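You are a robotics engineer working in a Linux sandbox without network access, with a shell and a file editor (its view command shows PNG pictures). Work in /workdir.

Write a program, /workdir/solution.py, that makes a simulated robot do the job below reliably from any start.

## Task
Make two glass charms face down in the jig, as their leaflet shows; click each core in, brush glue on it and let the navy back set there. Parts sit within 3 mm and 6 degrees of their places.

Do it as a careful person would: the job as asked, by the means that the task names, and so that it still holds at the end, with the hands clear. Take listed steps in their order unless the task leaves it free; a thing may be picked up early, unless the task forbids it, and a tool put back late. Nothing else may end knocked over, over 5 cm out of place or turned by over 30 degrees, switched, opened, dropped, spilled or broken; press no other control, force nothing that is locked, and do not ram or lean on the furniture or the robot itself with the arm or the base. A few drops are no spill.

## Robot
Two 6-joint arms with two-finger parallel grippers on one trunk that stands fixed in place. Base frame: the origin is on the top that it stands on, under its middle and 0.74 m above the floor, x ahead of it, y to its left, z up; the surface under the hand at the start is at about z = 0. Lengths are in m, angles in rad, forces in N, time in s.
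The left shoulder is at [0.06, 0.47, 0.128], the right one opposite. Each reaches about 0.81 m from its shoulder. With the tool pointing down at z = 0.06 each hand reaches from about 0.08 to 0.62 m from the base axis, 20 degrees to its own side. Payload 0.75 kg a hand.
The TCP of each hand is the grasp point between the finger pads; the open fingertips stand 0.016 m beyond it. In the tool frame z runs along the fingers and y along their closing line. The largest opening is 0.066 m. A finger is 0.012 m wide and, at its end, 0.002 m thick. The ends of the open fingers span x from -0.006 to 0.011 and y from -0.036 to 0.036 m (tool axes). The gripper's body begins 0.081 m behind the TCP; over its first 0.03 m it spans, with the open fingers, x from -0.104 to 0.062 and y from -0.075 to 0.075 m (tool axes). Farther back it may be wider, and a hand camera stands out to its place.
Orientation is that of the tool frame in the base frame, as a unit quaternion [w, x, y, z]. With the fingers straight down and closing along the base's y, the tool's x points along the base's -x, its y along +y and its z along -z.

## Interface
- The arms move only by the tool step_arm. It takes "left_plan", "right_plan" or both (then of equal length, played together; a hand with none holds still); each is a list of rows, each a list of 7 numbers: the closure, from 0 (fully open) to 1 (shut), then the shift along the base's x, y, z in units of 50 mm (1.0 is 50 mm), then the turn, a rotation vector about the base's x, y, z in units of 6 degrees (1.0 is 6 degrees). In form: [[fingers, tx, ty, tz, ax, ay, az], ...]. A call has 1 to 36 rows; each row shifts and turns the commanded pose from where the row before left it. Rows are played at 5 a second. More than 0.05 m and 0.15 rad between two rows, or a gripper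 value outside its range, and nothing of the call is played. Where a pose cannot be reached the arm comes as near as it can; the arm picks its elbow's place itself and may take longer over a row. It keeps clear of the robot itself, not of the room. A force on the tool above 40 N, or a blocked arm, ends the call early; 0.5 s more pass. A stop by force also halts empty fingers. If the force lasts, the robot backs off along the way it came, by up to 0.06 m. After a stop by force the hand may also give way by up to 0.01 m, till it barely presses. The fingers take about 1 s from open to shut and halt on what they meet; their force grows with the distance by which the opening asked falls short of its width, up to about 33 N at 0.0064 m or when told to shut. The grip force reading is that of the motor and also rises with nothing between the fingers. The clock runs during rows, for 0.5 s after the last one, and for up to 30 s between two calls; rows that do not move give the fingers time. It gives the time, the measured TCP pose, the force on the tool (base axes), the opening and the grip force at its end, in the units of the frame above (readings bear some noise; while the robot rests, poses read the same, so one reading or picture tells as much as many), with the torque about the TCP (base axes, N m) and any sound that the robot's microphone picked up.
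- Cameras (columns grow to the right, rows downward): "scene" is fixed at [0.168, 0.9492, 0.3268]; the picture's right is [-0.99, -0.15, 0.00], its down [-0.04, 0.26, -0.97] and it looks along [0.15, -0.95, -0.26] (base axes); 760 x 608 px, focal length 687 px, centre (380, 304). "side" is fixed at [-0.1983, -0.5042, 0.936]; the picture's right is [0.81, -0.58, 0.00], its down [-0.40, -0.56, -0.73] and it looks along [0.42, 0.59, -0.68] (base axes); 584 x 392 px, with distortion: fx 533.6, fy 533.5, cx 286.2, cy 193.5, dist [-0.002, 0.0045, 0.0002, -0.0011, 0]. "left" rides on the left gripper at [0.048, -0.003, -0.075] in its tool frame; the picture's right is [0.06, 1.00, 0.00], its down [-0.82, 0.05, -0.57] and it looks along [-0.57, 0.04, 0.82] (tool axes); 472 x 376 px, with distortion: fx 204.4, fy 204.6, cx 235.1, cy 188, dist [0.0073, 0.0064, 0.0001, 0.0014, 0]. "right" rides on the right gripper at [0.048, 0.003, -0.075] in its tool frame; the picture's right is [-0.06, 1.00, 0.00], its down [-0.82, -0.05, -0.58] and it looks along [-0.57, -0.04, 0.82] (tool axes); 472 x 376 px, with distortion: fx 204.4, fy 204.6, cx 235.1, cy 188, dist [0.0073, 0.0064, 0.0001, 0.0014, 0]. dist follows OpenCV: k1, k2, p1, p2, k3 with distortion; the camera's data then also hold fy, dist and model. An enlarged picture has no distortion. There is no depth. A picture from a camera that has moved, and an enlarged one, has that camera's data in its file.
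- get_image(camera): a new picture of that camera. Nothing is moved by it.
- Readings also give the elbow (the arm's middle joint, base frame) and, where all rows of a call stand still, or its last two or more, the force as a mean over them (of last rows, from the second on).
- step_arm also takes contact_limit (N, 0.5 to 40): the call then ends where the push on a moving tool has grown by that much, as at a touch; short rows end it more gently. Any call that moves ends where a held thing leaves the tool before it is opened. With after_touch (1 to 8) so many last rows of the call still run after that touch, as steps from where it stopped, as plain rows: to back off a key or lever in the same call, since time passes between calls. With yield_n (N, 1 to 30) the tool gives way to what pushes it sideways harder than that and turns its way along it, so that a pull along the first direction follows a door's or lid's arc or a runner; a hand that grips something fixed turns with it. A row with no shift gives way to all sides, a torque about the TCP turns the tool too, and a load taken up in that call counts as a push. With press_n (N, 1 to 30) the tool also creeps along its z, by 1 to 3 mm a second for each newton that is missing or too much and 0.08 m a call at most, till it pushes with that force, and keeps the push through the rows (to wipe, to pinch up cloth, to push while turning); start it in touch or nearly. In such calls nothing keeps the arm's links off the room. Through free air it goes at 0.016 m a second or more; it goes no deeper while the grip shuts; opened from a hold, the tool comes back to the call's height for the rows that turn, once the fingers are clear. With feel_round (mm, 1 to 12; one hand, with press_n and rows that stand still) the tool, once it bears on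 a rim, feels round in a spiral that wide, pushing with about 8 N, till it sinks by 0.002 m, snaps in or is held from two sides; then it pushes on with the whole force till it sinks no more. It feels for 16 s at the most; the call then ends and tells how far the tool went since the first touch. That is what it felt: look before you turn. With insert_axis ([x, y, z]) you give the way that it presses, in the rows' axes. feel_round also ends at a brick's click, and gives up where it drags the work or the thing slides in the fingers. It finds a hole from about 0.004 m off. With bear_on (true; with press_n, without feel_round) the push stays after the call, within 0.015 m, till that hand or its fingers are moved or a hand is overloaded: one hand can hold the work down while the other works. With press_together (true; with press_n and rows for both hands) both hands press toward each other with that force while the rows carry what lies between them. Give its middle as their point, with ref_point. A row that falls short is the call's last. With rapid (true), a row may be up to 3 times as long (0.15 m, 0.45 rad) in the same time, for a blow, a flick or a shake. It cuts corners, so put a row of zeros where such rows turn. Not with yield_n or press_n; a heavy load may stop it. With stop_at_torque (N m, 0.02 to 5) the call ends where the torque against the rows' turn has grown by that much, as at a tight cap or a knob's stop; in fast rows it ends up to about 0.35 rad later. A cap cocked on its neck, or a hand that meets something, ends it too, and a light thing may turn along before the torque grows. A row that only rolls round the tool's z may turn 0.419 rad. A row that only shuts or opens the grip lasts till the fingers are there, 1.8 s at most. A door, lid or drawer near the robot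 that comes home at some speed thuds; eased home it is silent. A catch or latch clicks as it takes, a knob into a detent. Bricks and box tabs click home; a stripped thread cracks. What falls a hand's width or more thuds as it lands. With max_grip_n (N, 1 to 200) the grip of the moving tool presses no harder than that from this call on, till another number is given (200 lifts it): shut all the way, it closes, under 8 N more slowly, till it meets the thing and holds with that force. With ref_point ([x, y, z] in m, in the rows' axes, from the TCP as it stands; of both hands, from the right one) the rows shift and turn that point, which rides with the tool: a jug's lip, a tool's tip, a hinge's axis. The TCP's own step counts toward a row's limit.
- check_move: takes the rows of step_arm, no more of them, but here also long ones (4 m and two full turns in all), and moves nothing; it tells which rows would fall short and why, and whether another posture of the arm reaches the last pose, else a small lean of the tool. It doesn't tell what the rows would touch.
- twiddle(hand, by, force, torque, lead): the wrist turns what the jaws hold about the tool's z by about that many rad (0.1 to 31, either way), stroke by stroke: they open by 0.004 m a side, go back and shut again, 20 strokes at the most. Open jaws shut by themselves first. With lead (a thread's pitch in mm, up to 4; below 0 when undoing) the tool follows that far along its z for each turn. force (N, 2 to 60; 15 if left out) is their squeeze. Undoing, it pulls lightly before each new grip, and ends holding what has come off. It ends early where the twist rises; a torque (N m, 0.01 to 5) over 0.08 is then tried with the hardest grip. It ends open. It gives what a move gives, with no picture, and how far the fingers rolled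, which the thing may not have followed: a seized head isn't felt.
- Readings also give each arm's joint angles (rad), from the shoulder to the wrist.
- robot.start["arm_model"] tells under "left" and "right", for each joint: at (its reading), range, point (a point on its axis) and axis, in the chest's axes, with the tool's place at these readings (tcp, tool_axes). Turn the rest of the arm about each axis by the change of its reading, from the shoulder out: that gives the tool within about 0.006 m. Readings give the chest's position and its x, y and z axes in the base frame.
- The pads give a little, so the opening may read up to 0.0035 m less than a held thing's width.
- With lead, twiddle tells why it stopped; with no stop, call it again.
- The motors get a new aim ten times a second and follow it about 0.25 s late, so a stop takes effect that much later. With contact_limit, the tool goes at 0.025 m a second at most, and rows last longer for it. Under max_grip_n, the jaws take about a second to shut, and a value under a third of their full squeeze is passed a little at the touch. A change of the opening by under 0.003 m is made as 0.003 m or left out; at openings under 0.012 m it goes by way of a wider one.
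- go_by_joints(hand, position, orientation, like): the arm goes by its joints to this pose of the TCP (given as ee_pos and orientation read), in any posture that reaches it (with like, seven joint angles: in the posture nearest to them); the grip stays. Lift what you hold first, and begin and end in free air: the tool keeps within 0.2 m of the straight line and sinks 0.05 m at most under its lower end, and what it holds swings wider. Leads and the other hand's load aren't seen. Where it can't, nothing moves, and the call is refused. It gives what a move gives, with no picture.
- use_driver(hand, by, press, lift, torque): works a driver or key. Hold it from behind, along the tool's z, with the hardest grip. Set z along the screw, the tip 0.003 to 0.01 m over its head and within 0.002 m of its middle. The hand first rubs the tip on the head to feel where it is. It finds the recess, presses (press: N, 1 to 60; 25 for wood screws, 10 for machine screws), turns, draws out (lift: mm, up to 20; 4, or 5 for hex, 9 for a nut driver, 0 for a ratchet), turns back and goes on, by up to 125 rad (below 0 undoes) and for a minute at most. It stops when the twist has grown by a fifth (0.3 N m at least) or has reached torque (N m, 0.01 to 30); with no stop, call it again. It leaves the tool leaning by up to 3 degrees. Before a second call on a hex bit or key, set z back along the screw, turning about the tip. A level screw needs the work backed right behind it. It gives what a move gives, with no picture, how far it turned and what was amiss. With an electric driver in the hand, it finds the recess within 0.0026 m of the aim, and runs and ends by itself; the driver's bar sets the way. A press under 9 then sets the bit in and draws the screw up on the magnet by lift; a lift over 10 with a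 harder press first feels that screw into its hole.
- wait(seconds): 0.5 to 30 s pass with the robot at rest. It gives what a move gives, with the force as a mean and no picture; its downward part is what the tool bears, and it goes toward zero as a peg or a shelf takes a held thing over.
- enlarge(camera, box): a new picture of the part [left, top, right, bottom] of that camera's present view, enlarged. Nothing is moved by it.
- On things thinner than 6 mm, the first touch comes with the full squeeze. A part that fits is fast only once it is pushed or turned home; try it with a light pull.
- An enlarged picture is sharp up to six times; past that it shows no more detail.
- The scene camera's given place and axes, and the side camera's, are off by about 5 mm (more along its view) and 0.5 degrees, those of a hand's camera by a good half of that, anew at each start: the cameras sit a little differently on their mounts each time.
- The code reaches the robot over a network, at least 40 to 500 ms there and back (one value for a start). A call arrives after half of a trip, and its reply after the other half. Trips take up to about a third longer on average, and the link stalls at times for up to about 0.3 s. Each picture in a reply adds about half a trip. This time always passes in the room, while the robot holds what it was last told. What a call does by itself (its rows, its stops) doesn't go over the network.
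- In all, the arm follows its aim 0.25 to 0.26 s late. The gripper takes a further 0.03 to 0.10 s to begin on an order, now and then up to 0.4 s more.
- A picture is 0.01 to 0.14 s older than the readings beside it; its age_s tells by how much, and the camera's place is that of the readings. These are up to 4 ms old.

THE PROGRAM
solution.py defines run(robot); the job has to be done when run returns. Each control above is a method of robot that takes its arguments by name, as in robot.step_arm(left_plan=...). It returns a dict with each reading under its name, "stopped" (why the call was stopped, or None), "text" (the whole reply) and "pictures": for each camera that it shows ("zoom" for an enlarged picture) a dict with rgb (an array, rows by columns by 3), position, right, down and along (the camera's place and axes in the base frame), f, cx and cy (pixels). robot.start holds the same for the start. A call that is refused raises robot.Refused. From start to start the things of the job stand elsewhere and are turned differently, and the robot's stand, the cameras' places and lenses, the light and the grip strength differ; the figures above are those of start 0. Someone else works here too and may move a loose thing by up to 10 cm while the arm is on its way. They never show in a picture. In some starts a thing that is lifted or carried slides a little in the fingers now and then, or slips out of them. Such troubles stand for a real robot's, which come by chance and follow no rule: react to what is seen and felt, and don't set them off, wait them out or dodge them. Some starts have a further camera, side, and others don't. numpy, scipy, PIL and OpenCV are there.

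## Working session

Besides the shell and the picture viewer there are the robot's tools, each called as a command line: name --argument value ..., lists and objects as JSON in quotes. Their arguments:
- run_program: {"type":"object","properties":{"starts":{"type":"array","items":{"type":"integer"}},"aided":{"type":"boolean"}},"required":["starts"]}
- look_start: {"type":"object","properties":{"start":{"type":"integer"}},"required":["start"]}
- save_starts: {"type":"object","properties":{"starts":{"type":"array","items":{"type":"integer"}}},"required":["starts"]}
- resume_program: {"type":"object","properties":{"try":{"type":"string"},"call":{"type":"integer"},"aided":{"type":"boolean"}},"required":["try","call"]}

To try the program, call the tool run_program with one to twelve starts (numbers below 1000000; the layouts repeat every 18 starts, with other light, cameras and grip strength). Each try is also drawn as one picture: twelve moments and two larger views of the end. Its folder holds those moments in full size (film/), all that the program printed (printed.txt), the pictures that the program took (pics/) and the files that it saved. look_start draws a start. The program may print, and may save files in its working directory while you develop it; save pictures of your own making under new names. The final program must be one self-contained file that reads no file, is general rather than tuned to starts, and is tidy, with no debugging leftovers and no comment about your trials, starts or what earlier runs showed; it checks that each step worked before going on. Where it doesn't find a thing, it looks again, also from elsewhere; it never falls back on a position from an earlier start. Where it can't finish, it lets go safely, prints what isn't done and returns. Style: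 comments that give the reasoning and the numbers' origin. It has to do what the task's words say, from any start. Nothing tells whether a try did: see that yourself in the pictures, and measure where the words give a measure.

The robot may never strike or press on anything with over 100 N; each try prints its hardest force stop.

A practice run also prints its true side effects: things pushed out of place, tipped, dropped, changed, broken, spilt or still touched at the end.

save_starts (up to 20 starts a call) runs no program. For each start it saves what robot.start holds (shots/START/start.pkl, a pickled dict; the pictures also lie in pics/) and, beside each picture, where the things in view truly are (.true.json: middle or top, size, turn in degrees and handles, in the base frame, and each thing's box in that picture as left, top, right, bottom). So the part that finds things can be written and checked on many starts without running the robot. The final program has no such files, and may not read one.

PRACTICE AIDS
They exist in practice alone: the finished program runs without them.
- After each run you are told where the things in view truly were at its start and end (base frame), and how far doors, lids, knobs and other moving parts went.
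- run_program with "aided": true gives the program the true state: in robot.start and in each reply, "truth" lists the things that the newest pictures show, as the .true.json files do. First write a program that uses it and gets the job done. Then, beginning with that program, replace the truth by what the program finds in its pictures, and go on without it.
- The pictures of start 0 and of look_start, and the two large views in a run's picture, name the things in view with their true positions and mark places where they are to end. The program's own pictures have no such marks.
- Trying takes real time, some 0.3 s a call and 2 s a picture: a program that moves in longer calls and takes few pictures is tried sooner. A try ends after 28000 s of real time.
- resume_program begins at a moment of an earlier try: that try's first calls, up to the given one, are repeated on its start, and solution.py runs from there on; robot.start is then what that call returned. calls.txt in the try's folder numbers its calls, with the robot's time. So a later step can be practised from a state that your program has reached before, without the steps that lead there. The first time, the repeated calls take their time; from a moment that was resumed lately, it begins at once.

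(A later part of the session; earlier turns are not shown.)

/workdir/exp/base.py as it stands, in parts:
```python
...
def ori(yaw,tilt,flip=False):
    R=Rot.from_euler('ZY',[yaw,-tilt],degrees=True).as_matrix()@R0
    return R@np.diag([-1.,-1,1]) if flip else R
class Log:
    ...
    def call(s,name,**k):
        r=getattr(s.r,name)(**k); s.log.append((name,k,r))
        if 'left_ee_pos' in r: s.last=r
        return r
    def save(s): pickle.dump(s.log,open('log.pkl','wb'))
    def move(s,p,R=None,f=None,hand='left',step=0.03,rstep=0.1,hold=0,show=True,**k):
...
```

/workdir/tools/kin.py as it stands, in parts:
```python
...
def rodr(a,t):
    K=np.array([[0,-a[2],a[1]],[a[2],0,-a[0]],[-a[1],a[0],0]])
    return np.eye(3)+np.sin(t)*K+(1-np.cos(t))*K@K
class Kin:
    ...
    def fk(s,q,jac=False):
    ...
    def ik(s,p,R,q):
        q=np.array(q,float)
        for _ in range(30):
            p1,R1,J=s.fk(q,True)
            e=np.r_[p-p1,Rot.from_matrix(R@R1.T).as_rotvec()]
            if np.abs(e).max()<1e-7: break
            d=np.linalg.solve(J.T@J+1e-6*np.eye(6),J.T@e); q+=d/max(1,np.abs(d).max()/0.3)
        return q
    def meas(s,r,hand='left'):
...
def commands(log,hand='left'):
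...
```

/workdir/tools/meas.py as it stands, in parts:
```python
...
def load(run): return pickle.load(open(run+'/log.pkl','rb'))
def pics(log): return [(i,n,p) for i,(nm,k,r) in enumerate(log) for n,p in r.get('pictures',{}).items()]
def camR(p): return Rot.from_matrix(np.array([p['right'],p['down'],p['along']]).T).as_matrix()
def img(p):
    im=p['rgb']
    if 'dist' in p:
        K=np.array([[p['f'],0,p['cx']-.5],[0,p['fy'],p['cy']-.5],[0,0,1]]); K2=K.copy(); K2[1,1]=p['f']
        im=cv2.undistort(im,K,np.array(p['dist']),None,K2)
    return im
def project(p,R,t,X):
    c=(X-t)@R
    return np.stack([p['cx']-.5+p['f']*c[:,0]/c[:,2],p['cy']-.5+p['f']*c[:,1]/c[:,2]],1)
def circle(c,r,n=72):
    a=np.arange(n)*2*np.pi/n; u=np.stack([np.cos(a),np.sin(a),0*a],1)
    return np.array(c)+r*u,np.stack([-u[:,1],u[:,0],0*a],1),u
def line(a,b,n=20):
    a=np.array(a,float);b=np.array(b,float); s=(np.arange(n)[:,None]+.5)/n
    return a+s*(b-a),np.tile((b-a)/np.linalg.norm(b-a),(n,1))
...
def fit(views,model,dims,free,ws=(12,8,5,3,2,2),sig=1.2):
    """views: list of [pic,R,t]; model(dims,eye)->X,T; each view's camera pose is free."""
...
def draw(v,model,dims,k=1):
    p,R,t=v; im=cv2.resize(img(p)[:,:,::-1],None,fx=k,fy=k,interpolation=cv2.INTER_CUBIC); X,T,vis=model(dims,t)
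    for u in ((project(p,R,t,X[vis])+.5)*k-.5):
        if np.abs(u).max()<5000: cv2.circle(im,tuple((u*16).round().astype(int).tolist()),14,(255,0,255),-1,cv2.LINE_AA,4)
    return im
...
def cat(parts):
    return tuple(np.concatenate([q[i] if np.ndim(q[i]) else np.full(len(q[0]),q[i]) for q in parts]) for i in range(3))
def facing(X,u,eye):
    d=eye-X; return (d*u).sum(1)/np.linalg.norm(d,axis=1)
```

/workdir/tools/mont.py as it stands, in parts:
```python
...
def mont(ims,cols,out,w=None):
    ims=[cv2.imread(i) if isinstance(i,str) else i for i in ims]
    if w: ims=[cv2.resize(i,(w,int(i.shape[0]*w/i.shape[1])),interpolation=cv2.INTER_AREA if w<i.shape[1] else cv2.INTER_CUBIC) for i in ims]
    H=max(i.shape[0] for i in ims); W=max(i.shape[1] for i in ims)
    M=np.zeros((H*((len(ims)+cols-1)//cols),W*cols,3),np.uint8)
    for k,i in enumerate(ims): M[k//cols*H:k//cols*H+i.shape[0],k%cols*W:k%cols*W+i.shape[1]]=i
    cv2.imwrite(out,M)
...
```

```bash
cd /workdir; cat > tools/cal1.py <<'E'
import sys; sys.path.insert(0,'tools')
from meas import *; from kin import Kin; from mont import mont
from scipy.optimize import minimize
def jig(D,eye):
    parts=[]
    for y in(-.04,.04):
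        X,T,u=circle([0,y,.020-D['ch']*.5],D['R']-D['ch']*.3,90); parts.append((X,T,facing(X,u,eye)<-0.05))
        X,T,u=circle([0,y,.020],D['r'],60); parts.append((X,T,facing(X,u,eye)>0.05))
    a,b=D['a'],D['b']
    c=np.array([[a,b],[-a,b],[-a,-b],[a,-b]])
    for i in range(4):
        p,q=c[i],c[(i+1)%4]; n=np.r_[(p+q)/np.linalg.norm(p+q),0]; p,q=p+(q-p)*.05,q+(p-q)*.05
        X,T=line([*p,D['h']],[*q,D['h']],30); f=facing(X,n,eye)
        # hidden by nests?
        s=(.02-X[:,2])/(eye[2]-X[:,2]); Y=X+s[:,None]*(eye-X); hid=np.hypot(Y[:,0],np.abs(Y[:,1])-.04)<.032
        parts.append((X,T,(f<-.03)&~hid))
    return cat(parts)
D=dict(R=.030,ch=.001,r=.0165,a=.040,b=.080,h=.0115)
def cork(im):
    f=cv2.GaussianBlur(im.astype(np.float32),(0,0),1.5)+5
    w=np.median(f.reshape(-1,3),0); f=f/w
    return np.clip((f[...,1]-f[...,2])/.35,-.2,1)
def region():
    P=[];W=[]
    for y in(-.04,.04):
        for r,z,w in((.020,.02,1),(.026,.02,1),(.010,.016,-1),(.035,.014,-1)):
            P.append(circle([0,y,z],r,24)[0]); W+=[w]*24
    return np.concatenate(P),np.array(W)
def init(p,R,t):
    C=cork(img(p)); P,W=region(); x=np.zeros(6)
    def pose(x): 
        dR=Rot.from_rotvec(x[:3]*.02).as_matrix(); return dR@R,dR@t+x[3:]*.003
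    def score(x,Cs):
        uv=project(p,*pose(x),P).astype(np.float32); return -(cv2.remap(Cs,uv[:,:1],uv[:,1:],cv2.INTER_LINEAR)[:,0]*W).mean()+1e-4*(x@x)
    Cs=cv2.GaussianBlur(C,(0,0),4)
    x=min([np.array([0,0,a,i,j,0.]) for i in range(-12,13) for j in range(-12,13) for a in(-6,0,6)],key=lambda x:score(x,Cs))
    x=minimize(score,x,args=(Cs,),method='Powell',options=dict(xtol=.02,ftol=1e-4)).x
    return pose(x),score(x,Cs)
for s,(jx,jy) in zip(sys.argv[1:],[(.31,.17)]*9):
    log=load('runs/008_start'+s); K=Kin(log[0][2]); out=[]; ims=[]
    for i,n,p in pics(log):
        if n!='zoom': continue
        r=log[i-1][2]; R=camR(p); t=np.array(p['position'])-[jx,jy,0]
        (R,t),sc=init(p,R,t); v=[p,R,t]
        import io,contextlib
        with contextlib.redirect_stdout(io.StringIO()): fit([v],jig,D,[],ws=(6,4,3,2,2))
        out.append((i,K.meas(r),r,p,v[1],v[2])); ims.append(draw(v,jig,D))
    pickle.dump(out,open(f'view/cal{s}.pkl','wb')); mont(ims,6,f'view/cal{s}.png',330)
E
time python3 tools/cal1.py 0 1 6 14
```

```text
real	0m15.035s
user	0m14.898s
sys	0m0.194s
```

View /workdir/view/cal0.png

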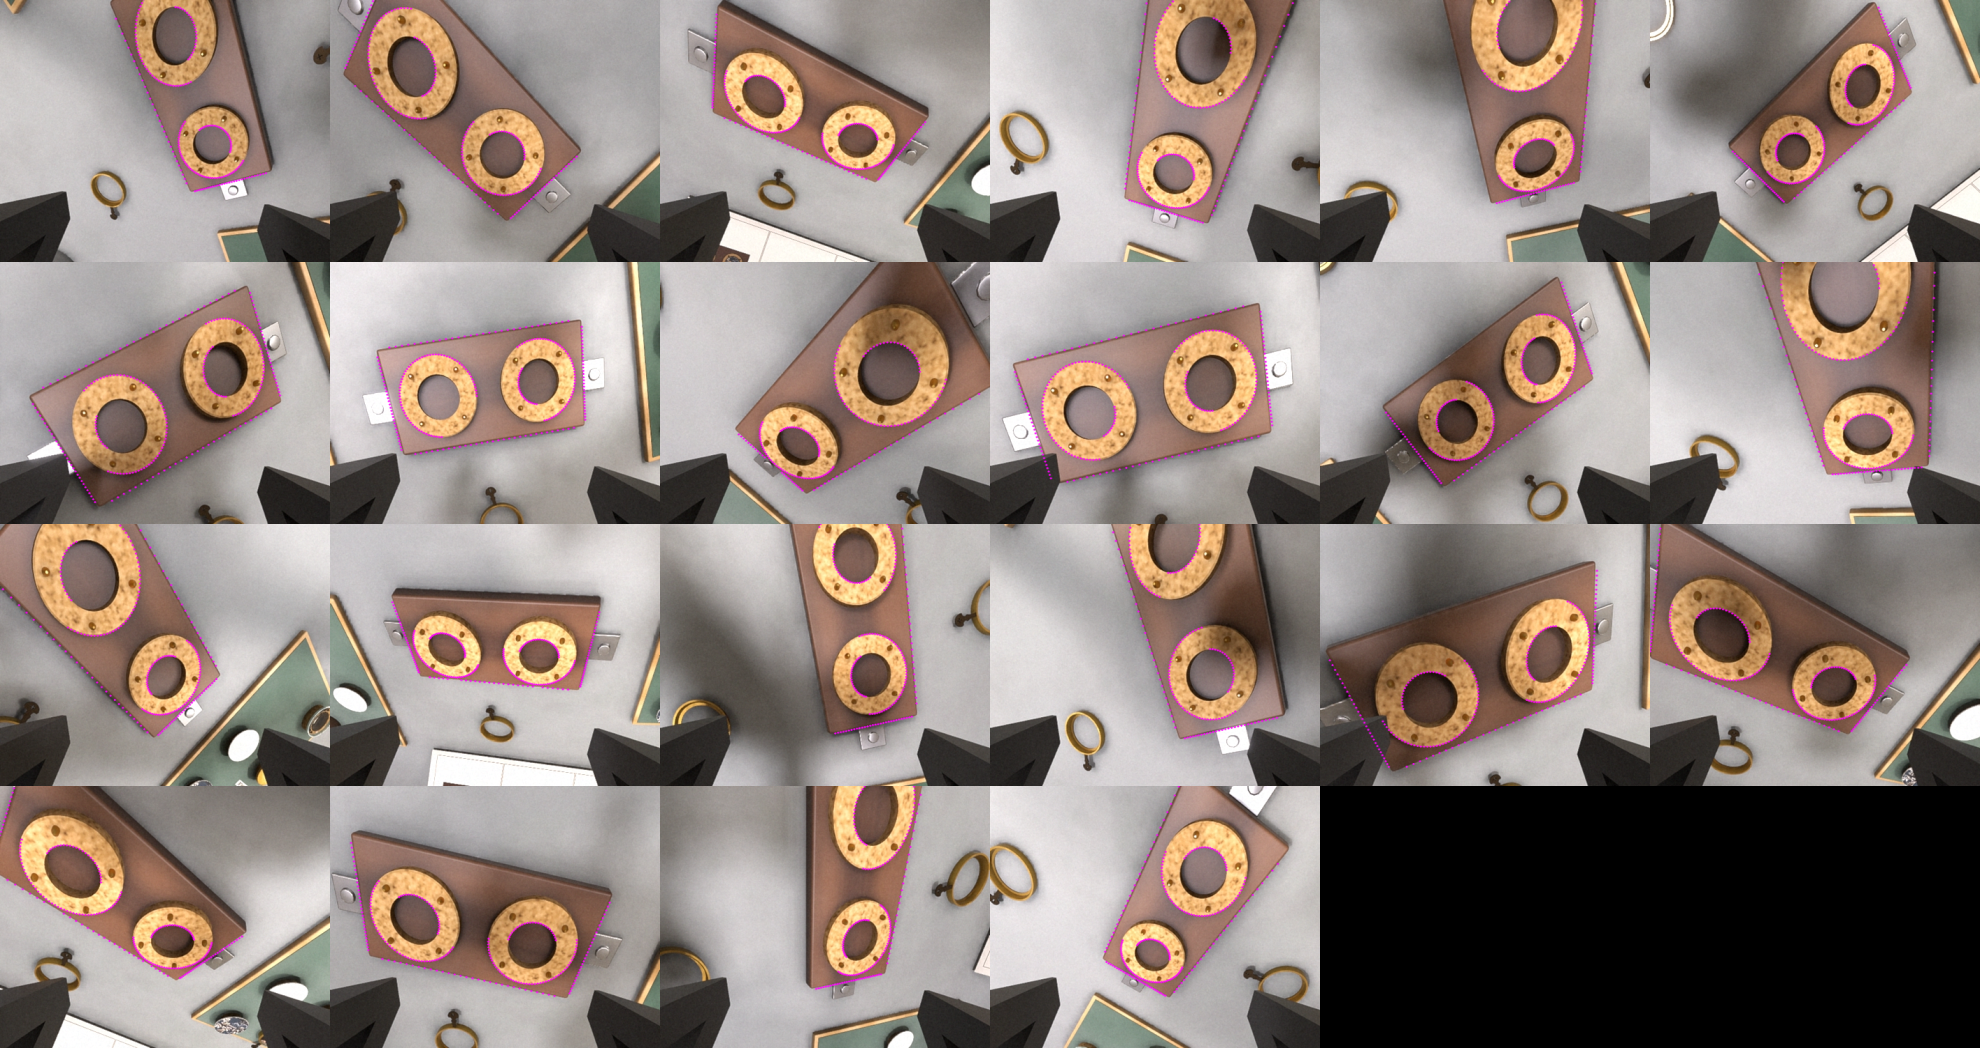

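```bash
cd /workdir; cat > tools/cal2.py <<'E'
import sys; sys.path.insert(0,'tools')
from meas import *; from kin import *
np.set_printoptions(linewidth=200,suppress=True,precision=2)
P=np.concatenate([circle([0,y,.02],.03,8)[0] for y in(-.04,.04)]+[np.array([[a,b,.012] for a in(-.04,.04) for b in(-.08,.08)])])
def frames(K,q):
    R=np.eye(3); t=np.zeros(3); A=[];Q=[]
    for i in range(6):
        A.append(R@K.ax[i]); Q.append(R@K.pt[i]+t); Ri=rodr(K.ax[i],q[i]-K.at[i]); t=t+R@(K.pt[i]-Ri@K.pt[i]); R=R@Ri
    return np.array(A),np.array(Q),R@K.tcp+t,R@K.R
def grav(K,q):
    A,Q,p,R=frames(K,q); C=[(Q[1]+Q[2])/2,(Q[2]+Q[3])/2,(Q[3]+Q[4])/2,(Q[4]+Q[5])/2,p-R[:,2]*.10]; m=[.8,.35,.4,.12,.8]; tau=np.zeros(6)
    for i in range(1,6):
        for j in range(i-1,5): tau[i]+=A[i]@np.cross(C[j]-Q[i],[0,0,-9.81*m[j]])
    return tau
for s in sys.argv[1:]:
    log=load('runs/008_start'+s); K=Kin(log[0][2]); data=pickle.load(open(f'view/cal{s}.pkl','rb'))
    cm=commands(log); M=[]
    for i,q,r,p,R,t in data:
        pe,Re=K.fk(q); M.append((Re.T@(p['position']-pe),Re.T@camR(p)))
    mt=np.mean([m[0] for m in M],0); mR=Rot.from_matrix([m[1] for m in M]).mean().as_matrix()
    print('start',s,'mount',mt*1e3,np.std([m[0] for m in M],0)*1e3)
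    G=[grav(K,d[1]) for d in data]; DQ=[]
    for i,q,r,p,R,t in data:
        c=[c for c in cm if c[2] is r or c[2]['time']==r['time']][0]; DQ.append(K.ik(c[0],c[1],q)-q)
    def pred(x,k):
        i,q,r,p,R,t=data[k]; dq=x[9:15]*.01+x[15:21]*.01*G[k]+x[21:27]*.01*np.tanh(G[k]/.05)+x[27:33]*.01*np.tanh(DQ[k]/.002)
        pe,Re=K.fk(q+dq); Rc=Re@Rot.from_rotvec(x[3:6]*.01).as_matrix()@mR; tc=pe+Re@(mt+x[6:9]*1e-3)
        B=Rot.from_rotvec([x[33]*.01,x[34]*.01,x[2]*.01]).as_matrix()
        return B.T@Rc,B.T@(tc-[.31+x[0]*1e-3,.17+x[1]*1e-3,x[35]*1e-3])
    def res(y,idx,full=False):
        x=np.zeros(36); x[idx]=y; o=[]
        for k,(i,q,r,p,R,t) in enumerate(data):
            o.append((project(p,*pred(x,k),P)-project(p,R,t,P)))
        if full: return np.array(o),x
        return np.r_[np.ravel(o),y*.02]
    for name,idx in(('mount',range(9)),('+off',list(range(9))+[10,11,12,13]),('+sag',list(range(9))+[10,11,12,13,16,17,18,19]),('+play',list(range(9))+[10,11,12,13,16,17,18,19,24,25]),('+dir',list(range(9))+[10,11,12,13,16,17,18,19,24,25,27,28,29,30,31,32]),('+base',list(range(9))+[10,11,12,13,16,17,18,19,24,25,27,28,29,30,31,32,33,34,35])):
        idx=list(idx); y=least_squares(res,np.zeros(len(idx)),args=(idx,),loss='soft_l1',max_nfev=12).x; o,x=res(y,idx,True)
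        e=np.sqrt((o**2).sum(2).mean(1)); print(name,'median px',np.median(e).round(2),'max',e.max().round(1),'jig',x[:3],'mount',x[3:9],'off',x[9:15],'sag',x[15:21],'play',x[21:27],'dir',x[27:33],x[33:])
    print(e)
E
time python3 tools/cal2.py 0 1 6 14
```

```text
start 0 mount [ 47.52  -2.8  -76.01] [0.31 0.23 0.18]
mount median px 7.62 max 20.3 jig [20.4  -3.65  2.47] mount [ 0.1  -4.4   1.83  9.86  0.39  3.58] off [0. 0. 0. 0. 0. 0.] sag [0. 0. 0. 0. 0. 0.] play [0. 0. 0. 0. 0. 0.] dir [0. 0. 0. 0. 0. 0.] [0. 0. 0.]
+off median px 2.1 max 8.4 jig [36.49 -6.6   1.97] mount [ 0.04 -1.41  2.13  1.3   1.77  1.13] off [ 0.    1.33 -1.5  -2.93 -2.17  0.  ] sag [0. 0. 0. 0. 0. 0.] play [0. 0. 0. 0. 0. 0.] dir [0. 0. 0. 0. 0. 0.] [0. 0. 0.]
+sag median px 3.37 max 8.8 jig [30.37  4.23 -0.4 ] mount [-0.01 -0.95  4.16  0.1   1.94  0.05] off [ 0.   -6.3  -0.29 -3.78 -4.09  0.  ] sag [ 0.    0.56  1.26  3.04 -2.93  0.  ] play [0. 0. 0. 0. 0. 0.] dir [0. 0. 0. 0. 0. 0.] [0. 0. 0.]
+play median px 2.03 max 5.0 jig [27.    1.77  0.17] mount [ 0.07  0.03  3.85 -1.63  1.26  0.29] off [ 0.   -7.26 -0.09 -2.7  -4.21  0.  ] sag [ 0.    0.68  1.24  2.94 -4.6   0.  ] play [ 0.    0.    0.   -0.02  0.38  0.  ] dir [0. 0. 0. 0. 0. 0.] [0. 0. 0.]
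+dir median px 2.89 max 6.7 jig [29.92  3.14 -0.18] mount [-0.32 -0.82  4.    0.31  1.48  0.43] off [ 0.   -7.02  0.09 -3.37 -4.45  0.  ] sag [ 0.    0.63  1.41  4.06 -4.95  0.  ] play [ 0.    0.    0.   -0.15  0.25  0.  ] dir [ 0.16 -0.14  1.03 -0.12 -0.17 -0.17] [0. 0. 0.]
+base median px 1.68 max 4.6 jig [26.41  2.48  0.25] mount [ 0.   -0.    3.9  -1.62  1.43 -1.08] off [ 0.   -4.26 -0.58 -2.66 -3.21  0.  ] sag [ 0.    0.54  1.11  3.11 -4.94  0.  ] play [ 0.    0.    0.   -0.09  0.47  0.  ] dir [-0.05  0.01  0.36 -0.06  0.   -0.07] [ 2.36  2.55 -2.97]
[1.63 2.55 1.91 1.34 0.72 1.8  1.36 0.75 3.58 0.9  0.33 2.03 2.5  3.05 0.68 1.81 1.06 1.53 1.73 1.11 1.9  4.65]
start 1 mount [ 47.48  -2.9  -75.98] [0.25 0.24 0.13]
mount median px 2.48 max 7.5 jig [-22.97  -9.74  -1.53] mount [ 0.89  0.79  0.09 -0.7   2.72  3.83] off [0. 0. 0. 0. 0. 0.] sag [0. 0. 0. 0. 0. 0.] play [0. 0. 0. 0. 0. 0.] dir [0. 0. 0. 0. 0. 0.] [0. 0. 0.]
+off median px 1.58 max 4.3 jig [-26.09 -11.83  -0.02] mount [ 0.85  0.79 -1.17 -0.88  1.91  3.56] off [ 0.   -0.57  0.55  1.   -0.21  0.  ] sag [0. 0. 0. 0. 0. 0.] play [0. 0. 0. 0. 0. 0.] dir [0. 0. 0. 0. 0. 0.] [0. 0. 0.]
+sag median px 4.7 max 17.8 jig [-16.45 -10.36  -0.45] mount [ 0.68  1.12 -1.2  -2.02  2.79  2.33] off [ 0.    2.34 -0.8  -1.07 -0.05  0.  ] sag [ 0.   -0.19 -0.15 -1.53 -0.17  0.  ] play [0. 0. 0. 0. 0. 0.] dir [0. 0. 0. 0. 0. 0.] [0. 0. 0.]
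+play median px 4.7 max 20.0 jig [-16.34 -10.21  -0.51] mount [ 0.63  0.98 -1.22 -1.8   2.62  1.92] off [ 0.    2.73 -1.14 -1.11  0.12  0.  ] sag [ 0.   -0.22 -0.11 -0.96  1.21  0.  ] play [ 0.    0.    0.   -0.15 -0.37  0.  ] dir [0. 0. 0. 0. 0. 0.] [0. 0. 0.]
+dir median px 2.11 max 6.0 jig [-25.6  -15.91  -0.34] mount [ 1.15  1.12 -0.77 -0.84  2.8   3.26] off [ 0.    2.73 -0.71  1.71  0.84  0.  ] sag [ 0.   -0.17 -0.33 -1.89  1.26  0.  ] play [ 0.    0.    0.    0.08 -0.16  0.  ] dir [-0.08  0.06  0.02 -0.01 -0.06 -0.13] [0. 0. 0.]
+base median px 2.28 max 5.6 jig [-25.21 -14.85  -0.67] mount [ 0.74  0.8  -0.87 -0.17  1.9   1.76] off [ 0.    3.2  -0.84  1.5   1.27  0.  ] sag [ 0.   -0.2  -0.4  -2.2   0.51  0.  ] play [ 0.    0.    0.    0.14 -0.1   0.  ] dir [-0.02 -0.02  0.05  0.07 -0.08  0.33] [ 0.97 -2.19  1.17]
[3.74 1.66 2.52 2.04 1.85 1.55 1.27 1.41 5.6  3.62 0.71 2.46 2.95 1.71 1.43 2.91 2.47 2.5  2.72 2.1  1.79 4.26]
start 6 mount [ 47.51  -2.88 -75.76] [0.23 0.21 0.16]
mount median px 8.65 max 30.4 jig [-20.65   5.78  -8.  ] mount [ 5.19 -4.74 13.01  8.09 18.24  2.11] off [0. 0. 0. 0. 0. 0.] sag [0. 0. 0. 0. 0. 0.] play [0. 0. 0. 0. 0. 0.] dir [0. 0. 0. 0. 0. 0.] [0. 0. 0.]
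+off median px 1.14 max 2.0 jig [-20.46 -15.92   2.38] mount [ 0.33 -0.03  2.81 -2.88  3.37 -0.63] off [ 0.    0.14  0.03  3.92 -4.19  0.  ] sag [0. 0. 0. 0. 0. 0.] play [0. 0. 0. 0. 0. 0.] dir [0. 0. 0. 0. 0. 0.] [0. 0. 0.]
+sag median px 1.49 max 2.5 jig [-20.27 -15.07   2.8 ] mount [ 0.61 -0.1   2.39 -2.75  4.09  0.54] off [ 0.    1.21 -0.88  3.73 -3.46  0.  ] sag [ 0.   -0.14  0.08  0.51  0.35  0.  ] play [0. 0. 0. 0. 0. 0.] dir [0. 0. 0. 0. 0. 0.] [0. 0. 0.]
+play median px 2.45 max 4.6 jig [-18.97 -14.38   2.74] mount [ 0.36 -0.1   2.34 -2.45  3.84  0.26] off [ 0.    1.71 -0.94  3.34 -3.39  0.  ] sag [ 0.   -0.13  0.01  0.64  1.09  0.  ] play [ 0.    0.    0.   -0.17 -0.14  0.  ] dir [0. 0. 0. 0. 0. 0.] [0. 0. 0.]
+dir median px 6.23 max 19.8 jig [-10.1   -7.16   2.95] mount [-0.96 -0.43  2.6  -2.05  2.02  0.35] off [ 0.    2.68 -0.89  0.43 -3.5   0.  ] sag [ 0.   -0.28 -0.03  1.56  0.79  0.  ] play [ 0.    0.    0.   -0.19 -0.51  0.  ] dir [ 0.63 -0.05 -0.13  0.14 -0.34 -0.47] [0. 0. 0.]
+base median px 5.56 max 20.8 jig [-9.82 -6.94  2.87] mount [-1.01 -0.5   2.56 -1.99  1.84  0.12] off [ 0.    2.68 -0.87  0.45 -3.35  0.  ] sag [ 0.   -0.31 -0.05  1.66  0.63  0.  ] play [ 0.    0.    0.   -0.22 -0.52  0.  ] dir [ 0.55 -0.07 -0.11  0.1  -0.32 -0.09] [ 2.61 -2.36  1.21]
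[ 4.59  7.98  7.82  8.06 12.66  6.89  1.86  5.93 12.94  5.17  3.03 13.16  3.69  3.93 12.83  5.2   2.6   1.23  4.52  2.58 20.83 12.2 ]
start 14 mount [ 47.49  -2.96 -76.23] [0.29 0.31 0.18]
mount median px 4.25 max 12.5 jig [-20.87  -8.32   0.58] mount [ 0.68  1.42 -0.98 -1.23  3.63 -3.34] off [0. 0. 0. 0. 0. 0.] sag [0. 0. 0. 0. 0. 0.] play [0. 0. 0. 0. 0. 0.] dir [0. 0. 0. 0. 0. 0.] [0. 0. 0.]
+off median px 2.29 max 6.9 jig [-27.78 -15.42   0.29] mount [ 1.18  2.18 -0.74 -2.33  4.1  -2.12] off [ 0.   -1.22  0.74  2.8  -0.97  0.  ] sag [0. 0. 0. 0. 0. 0.] play [0. 0. 0. 0. 0. 0.] dir [0. 0. 0. 0. 0. 0.] [0. 0. 0.]
+sag median px 1.24 max 2.9 jig [-24.18 -15.61   0.02] mount [ 0.71  1.1  -0.6   0.02  3.36 -1.03] off [ 0.    0.45  0.08  2.05 -0.41  0.  ] sag [ 0.   -0.19 -0.14  0.03  1.62  0.  ] play [0. 0. 0. 0. 0. 0.] dir [0. 0. 0. 0. 0. 0.] [0. 0. 0.]
+play median px 1.74 max 5.2 jig [-26.25 -17.15  -0.01] mount [ 0.58  0.81 -0.31  0.94  2.95 -1.61] off [0.   1.24 0.04 2.83 0.22 0.  ] sag [ 0.   -0.19 -0.33 -0.01  2.1   0.  ] play [ 0.    0.    0.   -0.04 -0.06  0.  ] dir [0. 0. 0. 0. 0. 0.] [0. 0. 0.]
+dir median px 1.62 max 5.8 jig [-24.55 -16.73  -0.16] mount [ 0.25  1.13 -0.34 -0.42  2.7  -0.47] off [ 0.    2.68 -0.99  2.41  1.    0.  ] sag [ 0.   -0.33 -0.38  0.2   2.53  0.  ] play [ 0.    0.    0.   -0.06 -0.04  0.  ] dir [-0.06 -0.03 -0.22  0.07  0.02  0.3 ] [0. 0. 0.]
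+base median px 1.95 max 5.8 jig [-23.43 -15.75  -0.16] mount [ 0.32  0.33 -0.31  1.74  2.   -1.69] off [ 0.    1.18  0.04  1.91 -0.45  0.  ] sag [ 0.   -0.26 -0.17 -0.15  2.07  0.  ] play [ 0.    0.    0.   -0.04 -0.05  0.  ] dir [ 0.03  0.14 -0.3   0.08  0.12 -0.07] [-0.19 -1.91 -0.05]
[0.8  1.19 1.23 4.24 0.93 1.51 1.4  0.68 5.83 2.06 0.96 4.47 1.47 2.82 1.88 1.53 2.9  2.3  2.85 2.01 3.35 5.09]
real	0m15.455s
user	0m28.689s
sys	0m0.103s
```

```bash
cd /workdir; python3 - <<'E'
s=open('tools/cal2.py').read()
s=s.replace("y=least_squares(res,np.zeros(len(idx)),args=(idx,),loss='soft_l1',max_nfev=12).x;","y=gn(lambda y:res(y,idx),len(idx));")
s=s.replace("for s in sys.argv[1:]:","""def gn(f,n):
    y=np.zeros(n)
    for it in range(8):
        r=f(y); J=np.stack([(f(y+1e-3*e)-r)/1e-3 for e in np.eye(n)],1); w=np.ones(len(r)) if it<2 else (1+(r/1.)**2)**-.25
        y=y-np.linalg.lstsq(J*w[:,None],r*w,rcond=None)[0]
    return y
for s in sys.argv[1:]:""")
s=s.replace("y*.02]","y*.3]")
open('tools/cal2.py','w').write(s)
E
time python3 tools/cal2.py 0 1 6 14
```

```text
start 0 mount [ 47.52  -2.8  -76.01] [0.31 0.23 0.18]
mount median px 7.69 max 20.2 jig [20.45 -3.53  2.82] mount [ 0.18 -4.35  1.51  9.75  0.53  3.52] off [0. 0. 0. 0. 0. 0.] sag [0. 0. 0. 0. 0. 0.] play [0. 0. 0. 0. 0. 0.] dir [0. 0. 0. 0. 0. 0.] [0. 0. 0.]
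+off median px 0.64 max 1.0 jig [33.2  -7.32  1.2 ] mount [-0.14  0.21  2.97 -1.71  0.84  1.62] off [ 0.    0.12  0.05 -2.25 -3.    0.  ] sag [0. 0. 0. 0. 0. 0.] play [0. 0. 0. 0. 0. 0.] dir [0. 0. 0. 0. 0. 0.] [0. 0. 0.]
+sag median px 0.62 max 0.9 jig [33.   -7.15  1.03] mount [-0.14  0.08  3.15 -1.44  0.87  1.94] off [ 0.   -0.2  -1.16 -2.25 -3.04  0.  ] sag [ 0.    0.03  0.35  0.17 -0.2   0.  ] play [0. 0. 0. 0. 0. 0.] dir [0. 0. 0. 0. 0. 0.] [0. 0. 0.]
+play median px 0.63 max 0.9 jig [33.04 -7.2   0.99] mount [-0.13  0.1   3.19 -1.47  0.9   2.05] off [ 0.   -0.2  -1.04 -2.25 -3.05  0.  ] sag [ 0.    0.02  0.32  0.06 -0.13  0.  ] play [ 0.    0.    0.    0.03 -0.    0.  ] dir [0. 0. 0. 0. 0. 0.] [0. 0. 0.]
+dir median px 0.61 max 0.9 jig [32.87 -7.03  0.93] mount [-0.14  0.1   3.26 -1.5   0.9   2.13] off [ 0.   -0.3  -0.62 -2.24 -3.02  0.  ] sag [ 0.    0.03  0.26  0.15 -0.16  0.  ] play [0.   0.   0.   0.04 0.01 0.  ] dir [-0.01  0.02  0.15  0.01  0.01 -0.01] [0. 0. 0.]
+base median px 0.5 max 0.9 jig [32.34 -6.63  0.93] mount [-0.11  0.11  3.24 -1.58  0.97  1.89] off [ 0.    0.12 -0.67 -2.23 -3.02  0.  ] sag [ 0.    0.03  0.28  0.25 -0.28  0.  ] play [0.   0.   0.   0.03 0.01 0.  ] dir [-0.    0.02  0.17  0.01  0.02 -0.01] [ 0.24  1.09 -1.48]
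[0.67 0.32 0.38 0.48 0.4  0.36 0.64 0.58 0.46 0.84 0.44 0.84 0.61 0.48 0.43 0.87 0.69 0.46 0.51 0.61 0.61 0.21]
start 1 mount [ 47.48  -2.9  -75.98] [0.25 0.24 0.13]
mount median px 2.48 max 7.5 jig [-22.97  -9.74  -1.51] mount [ 0.89  0.79  0.07 -0.7   2.7   3.83] off [0. 0. 0. 0. 0. 0.] sag [0. 0. 0. 0. 0. 0.] play [0. 0. 0. 0. 0. 0.] dir [0. 0. 0. 0. 0. 0.] [0. 0. 0.]
+off median px 0.75 max 1.7 jig [-26.9  -11.42  -0.27] mount [ 0.13 -0.02 -1.06  1.42  0.47  3.52] off [ 0.    0.08 -0.05  1.16  0.4   0.  ] sag [0. 0. 0. 0. 0. 0.] play [0. 0. 0. 0. 0. 0.] dir [0. 0. 0. 0. 0. 0.] [0. 0. 0.]
+sag median px 0.76 max 1.7 jig [-26.7  -11.65  -0.08] mount [ 0.16 -0.06 -1.25  1.5   0.48  3.24] off [ 0.    0.3  -0.64  1.16  0.37  0.  ] sag [ 0.   -0.01  0.13 -0.22 -0.18  0.  ] play [0. 0. 0. 0. 0. 0.] dir [0. 0. 0. 0. 0. 0.] [0. 0. 0.]
+play median px 0.77 max 1.6 jig [-26.82 -11.52  -0.03] mount [ 0.15 -0.1  -1.3   1.58  0.43  3.17] off [ 0.    0.18 -0.9   1.16  0.37  0.  ] sag [ 0.    0.01  0.21 -0.03 -0.36  0.  ] play [ 0.    0.    0.   -0.04  0.02  0.  ] dir [0. 0. 0. 0. 0. 0.] [0. 0. 0.]
+dir median px 0.74 max 1.5 jig [-26.88 -11.29  -0.06] mount [ 0.15 -0.1  -1.24  1.6   0.49  3.05] off [ 0.   -0.07 -1.24  1.14  0.32  0.  ] sag [ 0.    0.04  0.32 -0.01 -0.49  0.  ] play [ 0.    0.    0.   -0.04  0.02  0.  ] dir [ 0.03 -0.04 -0.01  0.   -0.   -0.04] [0. 0. 0.]
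+base median px 0.71 max 1.4 jig [-27.48 -10.41   0.04] mount [ 0.13 -0.07 -1.36  1.48  0.42  2.72] off [ 0.    1.4  -1.43  1.11  0.3   0.  ] sag [ 0.    0.02  0.33  0.16 -0.61  0.  ] play [ 0.    0.    0.   -0.04  0.02  0.  ] dir [ 0.03 -0.04 -0.01  0.    0.   -0.03] [ 0.99  0.76 -4.25]
[0.56 0.38 0.64 0.5  0.32 1.08 0.95 0.75 0.48 0.68 0.73 0.77 0.99 0.79 0.4  1.21 1.31 1.42 1.08 0.68 0.63 0.23]
start 6 mount [ 47.51  -2.88 -75.76] [0.23 0.21 0.16]
mount median px 9.05 max 29.8 jig [-20.44   5.59  -7.42] mount [ 5.21 -4.57 12.33  7.77 18.06  2.11] off [0. 0. 0. 0. 0. 0.] sag [0. 0. 0. 0. 0. 0.] play [0. 0. 0. 0. 0. 0.] dir [0. 0. 0. 0. 0. 0.] [0. 0. 0.]
+off median px 0.78 max 1.3 jig [-21.12 -15.24  -0.73] mount [-0.14 -0.27  5.97 -2.21  2.9  -0.2 ] off [ 0.   -0.    0.09  4.02 -4.05  0.  ] sag [0. 0. 0. 0. 0. 0.] play [0. 0. 0. 0. 0. 0.] dir [0. 0. 0. 0. 0. 0.] [0. 0. 0.]
+sag median px 0.79 max 1.3 jig [-20.9  -15.46  -0.49] mount [-0.11 -0.29  5.73 -2.15  2.92 -1.14] off [ 0.    0.4  -0.73  4.02 -4.13  0.  ] sag [ 0.   -0.01  0.18 -0.5  -0.45  0.  ] play [0. 0. 0. 0. 0. 0.] dir [0. 0. 0. 0. 0. 0.] [0. 0. 0.]
+play median px 0.75 max 1.3 jig [-21.11 -15.26  -0.48] mount [-0.14 -0.26  5.72 -2.24  2.85 -1.16] off [ 0.    0.07 -0.94  4.03 -4.2   0.  ] sag [ 0.    0.03  0.28 -0.36 -0.79  0.  ] play [ 0.    0.    0.   -0.01  0.05  0.  ] dir [0. 0. 0. 0. 0. 0.] [0. 0. 0.]
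+dir median px 0.73 max 1.2 jig [-20.93 -15.35  -0.58] mount [-0.13 -0.29  5.82 -2.14  2.89 -1.18] off [ 0.    0.26 -1.14  4.01 -4.17  0.  ] sag [ 0.    0.01  0.3  -0.43 -0.83  0.  ] play [ 0.    0.    0.   -0.01  0.05  0.  ] dir [ 0.02  0.01 -0.01  0.02 -0.02  0.07] [0. 0. 0.]
+base median px 0.62 max 1.1 jig [-21.93 -14.23  -0.64] mount [-0.1  -0.22  5.86 -2.37  2.96 -0.81] off [ 0.    2.2  -1.59  3.99 -4.26  0.  ] sag [ 0.   -0.01  0.38  0.13 -0.72  0.  ] play [ 0.    0.    0.   -0.01  0.05  0.  ] dir [ 0.02 -0.   -0.    0.02 -0.01  0.05] [ 1.06  1.59 -6.98]
[0.69 0.8  0.53 0.64 0.33 0.6  1.12 0.65 0.5  0.39 0.95 0.83 0.57 0.56 0.54 0.79 1.02 0.85 0.79 0.59 0.54 0.43]
start 14 mount [ 47.49  -2.96 -76.23] [0.29 0.31 0.18]
mount median px 4.11 max 13.2 jig [-21.17  -7.88  -1.17] mount [ 2.07  1.15  0.68 -0.64  7.28 -3.59] off [0. 0. 0. 0. 0. 0.] sag [0. 0. 0. 0. 0. 0.] play [0. 0. 0. 0. 0. 0.] dir [0. 0. 0. 0. 0. 0.] [0. 0. 0.]
+off median px 0.67 max 1.4 jig [-27.6  -12.32  -0.5 ] mount [ 0.37  0.33  0.08  1.71  2.61 -3.95] off [ 0.   -0.4   0.44  2.23 -0.2   0.  ] sag [0. 0. 0. 0. 0. 0.] play [0. 0. 0. 0. 0. 0.] dir [0. 0. 0. 0. 0. 0.] [0. 0. 0.]
+sag median px 0.68 max 1.3 jig [-26.76 -13.39  -0.15] mount [ 0.33  0.5  -0.29  1.39  2.46 -4.22] off [ 0.    0.69  1.66  2.24 -0.12  0.  ] sag [ 0.   -0.11 -0.44 -0.48  0.35  0.  ] play [0. 0. 0. 0. 0. 0.] dir [0. 0. 0. 0. 0. 0.] [0. 0. 0.]
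+play median px 0.68 max 1.3 jig [-26.81 -13.35  -0.1 ] mount [ 0.33  0.46 -0.34  1.46  2.43 -4.26] off [ 0.    0.66  1.52  2.24 -0.11  0.  ] sag [ 0.   -0.1  -0.41 -0.35  0.3   0.  ] play [ 0.    0.    0.   -0.03  0.    0.  ] dir [0. 0. 0. 0. 0. 0.] [0. 0. 0.]
+dir median px 0.65 max 1.2 jig [-26.76 -13.41  -0.08] mount [ 0.3   0.49 -0.35  1.48  2.33 -4.59] off [ 0.    0.78  1.49  2.23 -0.18  0.  ] sag [ 0.   -0.11 -0.41 -0.53  0.16  0.  ] play [ 0.    0.    0.   -0.03  0.    0.  ] dir [-0.    0.01 -0.03 -0.03 -0.02 -0.07] [0. 0. 0.]
+base median px 0.65 max 1.1 jig [-27.81 -11.77   0.09] mount [ 0.26  0.57 -0.55  1.22  2.23 -5.76] off [ 0.    2.76  1.18  2.19 -0.21  0.  ] sag [ 0.   -0.12 -0.35 -0.41 -0.32  0.  ] play [ 0.    0.    0.   -0.04 -0.    0.  ] dir [-0.   -0.01 -0.02 -0.04 -0.01 -0.05] [ 1.67  1.   -5.62]
[0.57 0.42 0.83 0.48 0.31 0.67 0.97 0.48 0.58 0.8  0.64 0.7  1.06 0.54 0.24 0.66 1.04 1.07 1.05 0.67 0.56 0.3 ]
real	0m11.591s
user	0m21.892s
sys	0m0.084s
```

```bash
cd /workdir; cat > tools/truth.py <<'E'
import json,glob
def things(s):
    T={}
    for f in glob.glob(f'/workdir/shots/{s%18}/pics/*.true.json'):
        for t in json.load(open(f))['things']: T[(t['name'],tuple(t['centre']))]=t
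    return list(T.values())
if __name__=='__main__':
    for s in range(18):
        T=things(s); f=lambda n:' '.join('(%d,%d,%d%s)'%(t['centre'][0]*1e3,t['centre'][1]*1e3,t['yaw'],' z%d'%(t['centre'][2]*1e3) if n=='brass bezel' and t['centre'][2]>.0045 else '') for t in sorted(T,key=lambda t:-t['centre'][1]) if t['name']==n)
        print(s,'bez',f('brass bezel'),'| cab',f('glass cabochon'),'| back',f('navy card back'))
    print(sorted({t['name'] for s in range(18) for t in things(s)}))
E
python3 tools/truth.py; cat exp/e4.py; sed -n 1,60p runs/006_start3/printed.txt | cut -c1-170 | head -5
```

```text
0 bez (447,153,99) (192,97,159) | cab (224,382,-82) (330,-83,-93) | back (384,333,-82) (485,-20,-93)
1 bez (409,140,-16) (167,-104,-29) | cab (272,449,-118) (283,-77,-89) | back (374,316,-118) (433,-4,-89)
2 bez (177,315,99 z6) (200,1,162) | cab (215,418,-83) (304,-28,-93) | back (375,368,-83) (459,35,-93)
3 bez (108,164,-178) (411,147,-1) | cab (207,392,-69) (235,-88,-74) | back (374,381,-69) (362,21,-74)
4 bez (219,258,138 z6) (441,119,-45) | cab (237,388,-72) (311,-63,-89) | back (403,367,-72) (462,10,-89)
5 bez (169,304,74 z8) (387,141,-44) | cab (226,405,-103) (229,-65,-96) | back (358,302,-103) (387,-11,-96)
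6 bez (405,185,-65) (379,-65,-175 z8) | cab (187,374,-88) (180,-86,-80) | back (341,309,-88) (318,9,-80)
7 bez (403,253,-39) (284,-33,48 z12) | cab (202,436,-87) (194,-42,-109) | back (357,373,-87) (361,-26,-109)
8 bez (463,216,-27) (267,132,-153) | cab (276,457,-111) (228,-57,-95) | back (393,337,-111) (386,0,-95)
9 bez (200,191,62) (415,97,91) | cab (170,351,-77) (235,-80,-83) | back (334,316,-77) (378,8,-83)
10 bez (144,102,92) (408,92,-137) | cab (212,450,-88) (250,-80,-90) | back (366,385,-88) (402,-10,-90)
11 bez (248,277,-47) (385,131,32) | cab (247,465,-100) (241,-89,-90) | back (383,369,-100) (393,-20,-90)
12 bez (375,475,80) (152,-32,145) | cab (253,374,-84) (253,-93,-91) | back (412,321,-84) (406,-24,-91)
13 bez (389,154,173) (141,134,-50) | cab (241,447,-100) (125,-70,-90) | back (379,352,-100) (278,-2,-90)
14 bez (375,203,178) (200,145,-145) | cab (161,360,-78) (208,-86,-86) | back (324,324,-78) (355,-6,-86)
15 bez (148,194,-136) (417,176,149) | cab (220,432,-110) (228,-63,-100) | back (338,314,-110) (390,-20,-100)
16 bez (233,377,33 z12) (392,30,-95 z9) | cab (208,458,-102) (250,-94,-87) | back (343,359,-102) (399,-17,-87)
17 bez (118,194,43) (403,135,-157) | cab (208,437,-81) (268,-91,-88) | back (369,393,-81) (417,-16,-88)
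['album back cover', 'album front cover', 'album leaflet', 'album page', 'brass bezel', 'brush glue', 'charm leaflet', 'glass cabochon', 'inked core', 'left layer board', 'navy card back', 'nut board', 'page board', 'picture disc', 'right layer board', 'sample charm', 'spine strap']
def run(robot):
    L=Log(robot)
    try:
        p=robot.start['pictures']['scene']
        for P in ([0.405,0.185,0.004],[0.187,0.374,0.018],[0.269,0.307,0.019],[0.341,0.309,0.019],[0.267,0.377,0.02],[0.29,0.19,0.02],[0.29,0.11,0.02],[0.324,-0.062,0.065],[0.379,-0.065,0.008]):
            zoom_at(L,'scene',p,P,6)
        # hand camera straight above things
        for P in ([0.405,0.185,0.004],[0.187,0.374,0.018],[0.29,0.15,0.02]):
            L.move([P[0]+0.02,P[1],0.2],ori(0,0),show=False)
            L.move([P[0]+0.02,P[1],P[2]+0.06],ori(0,0),hold=2)
            r=L.call('get_image',camera='left'); pic=r['pictures']['left']
            zoom_at(L,'left',pic,P,2.5)
            L.move([P[0]+0.02,P[1],0.2],ori(0,0),show=False)
    finally:
        L.save()
repeat from 8 mm above
[-0.5  1.   2.7] [-0.5  0.2  0.1]
[-2.7  1.6  1.4] [-0.2  0.3 -0.1]
[-1.7  2.3  1.4] [-0.2  0.3 -0.1]
[-1.3  1.9  2.3] [-0.2  0.3 -0.1]
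```

```bash
cd /workdir; cat > exp/e6.py <<'E'
def run(robot):
    L=Log(robot); K=Kin(robot.start); rng=np.random.default_rng(2)
    try:
        n=0; J=np.array([0.31,0.16,0.02]); L.move([.25,.25,.25],ori(0,0),show=False)
        while n<10:
            R=Rot.from_rotvec(np.r_[rng.uniform(-.45,.45,2),0]).as_matrix()@ori(rng.uniform(-150,60),0)
            d=R@np.array([0,0,1.]); cam=J-d*rng.uniform(.19,.24); p=cam-R@[0.048,0,-0.075]
            if p[0]>0.38: continue
            L.move(p,R,show=False,hold=2); n+=1
            L.call('enlarge',camera='left',box=[118,0,354,188])
        P=np.array([.17,.18,0])
        L.move(P+[0,0,.12],ori(-60,0),show=False)
        for f in(0,.42,.7,1):
            L.move(P+[0,0,.12],f=f,hold=6,show=False)
            L.call('enlarge',camera='left',box=[137,100,337,259])
        L.call('get_image',camera='left')
        for t,f in((0,.42),(0,1),(20,.42),(35,.42),(-15,.42)):
            L.move(P+[0,0,.05],ori(-60,t),f=f,hold=4,show=False)
            L.move(P+[0,0,.022],step=.006,show=False); zs=[]
            for z in np.arange(.020,-.002,-.002):
                r=L.move(P+[0,0,z],hold=1,show=False); zs.append(r['left_ee_pos'][2])
                if len(zs)>3 and zs[-4]-zs[-1]<.001: break
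            print(t,f,np.round(np.array(zs)*1e3,1),r['left_contact_force'])
            L.call('enlarge',camera='scene',box=[395,330,521,431])
            L.move(P+[0,0,.05],show=False)
        L.move(P+[0,0,.04],ori(-60,0),hold=2)
        L.move(P+[0,0,.035],hold=2)
        L.move(P+[0,0,-.005],step=.004,contact_limit=4)
        print(L.last['text'][:400])
        L.cp['left']=np.array(L.last['left_ee_pos'])
        for k in range(3): L.move(L.cp['left']+[0,0,.01],hold=2)
    finally:
        L.save()
E
cat exp/base.py tools/kin.py exp/e6.py > solution.py
```

```text
(no output)
```

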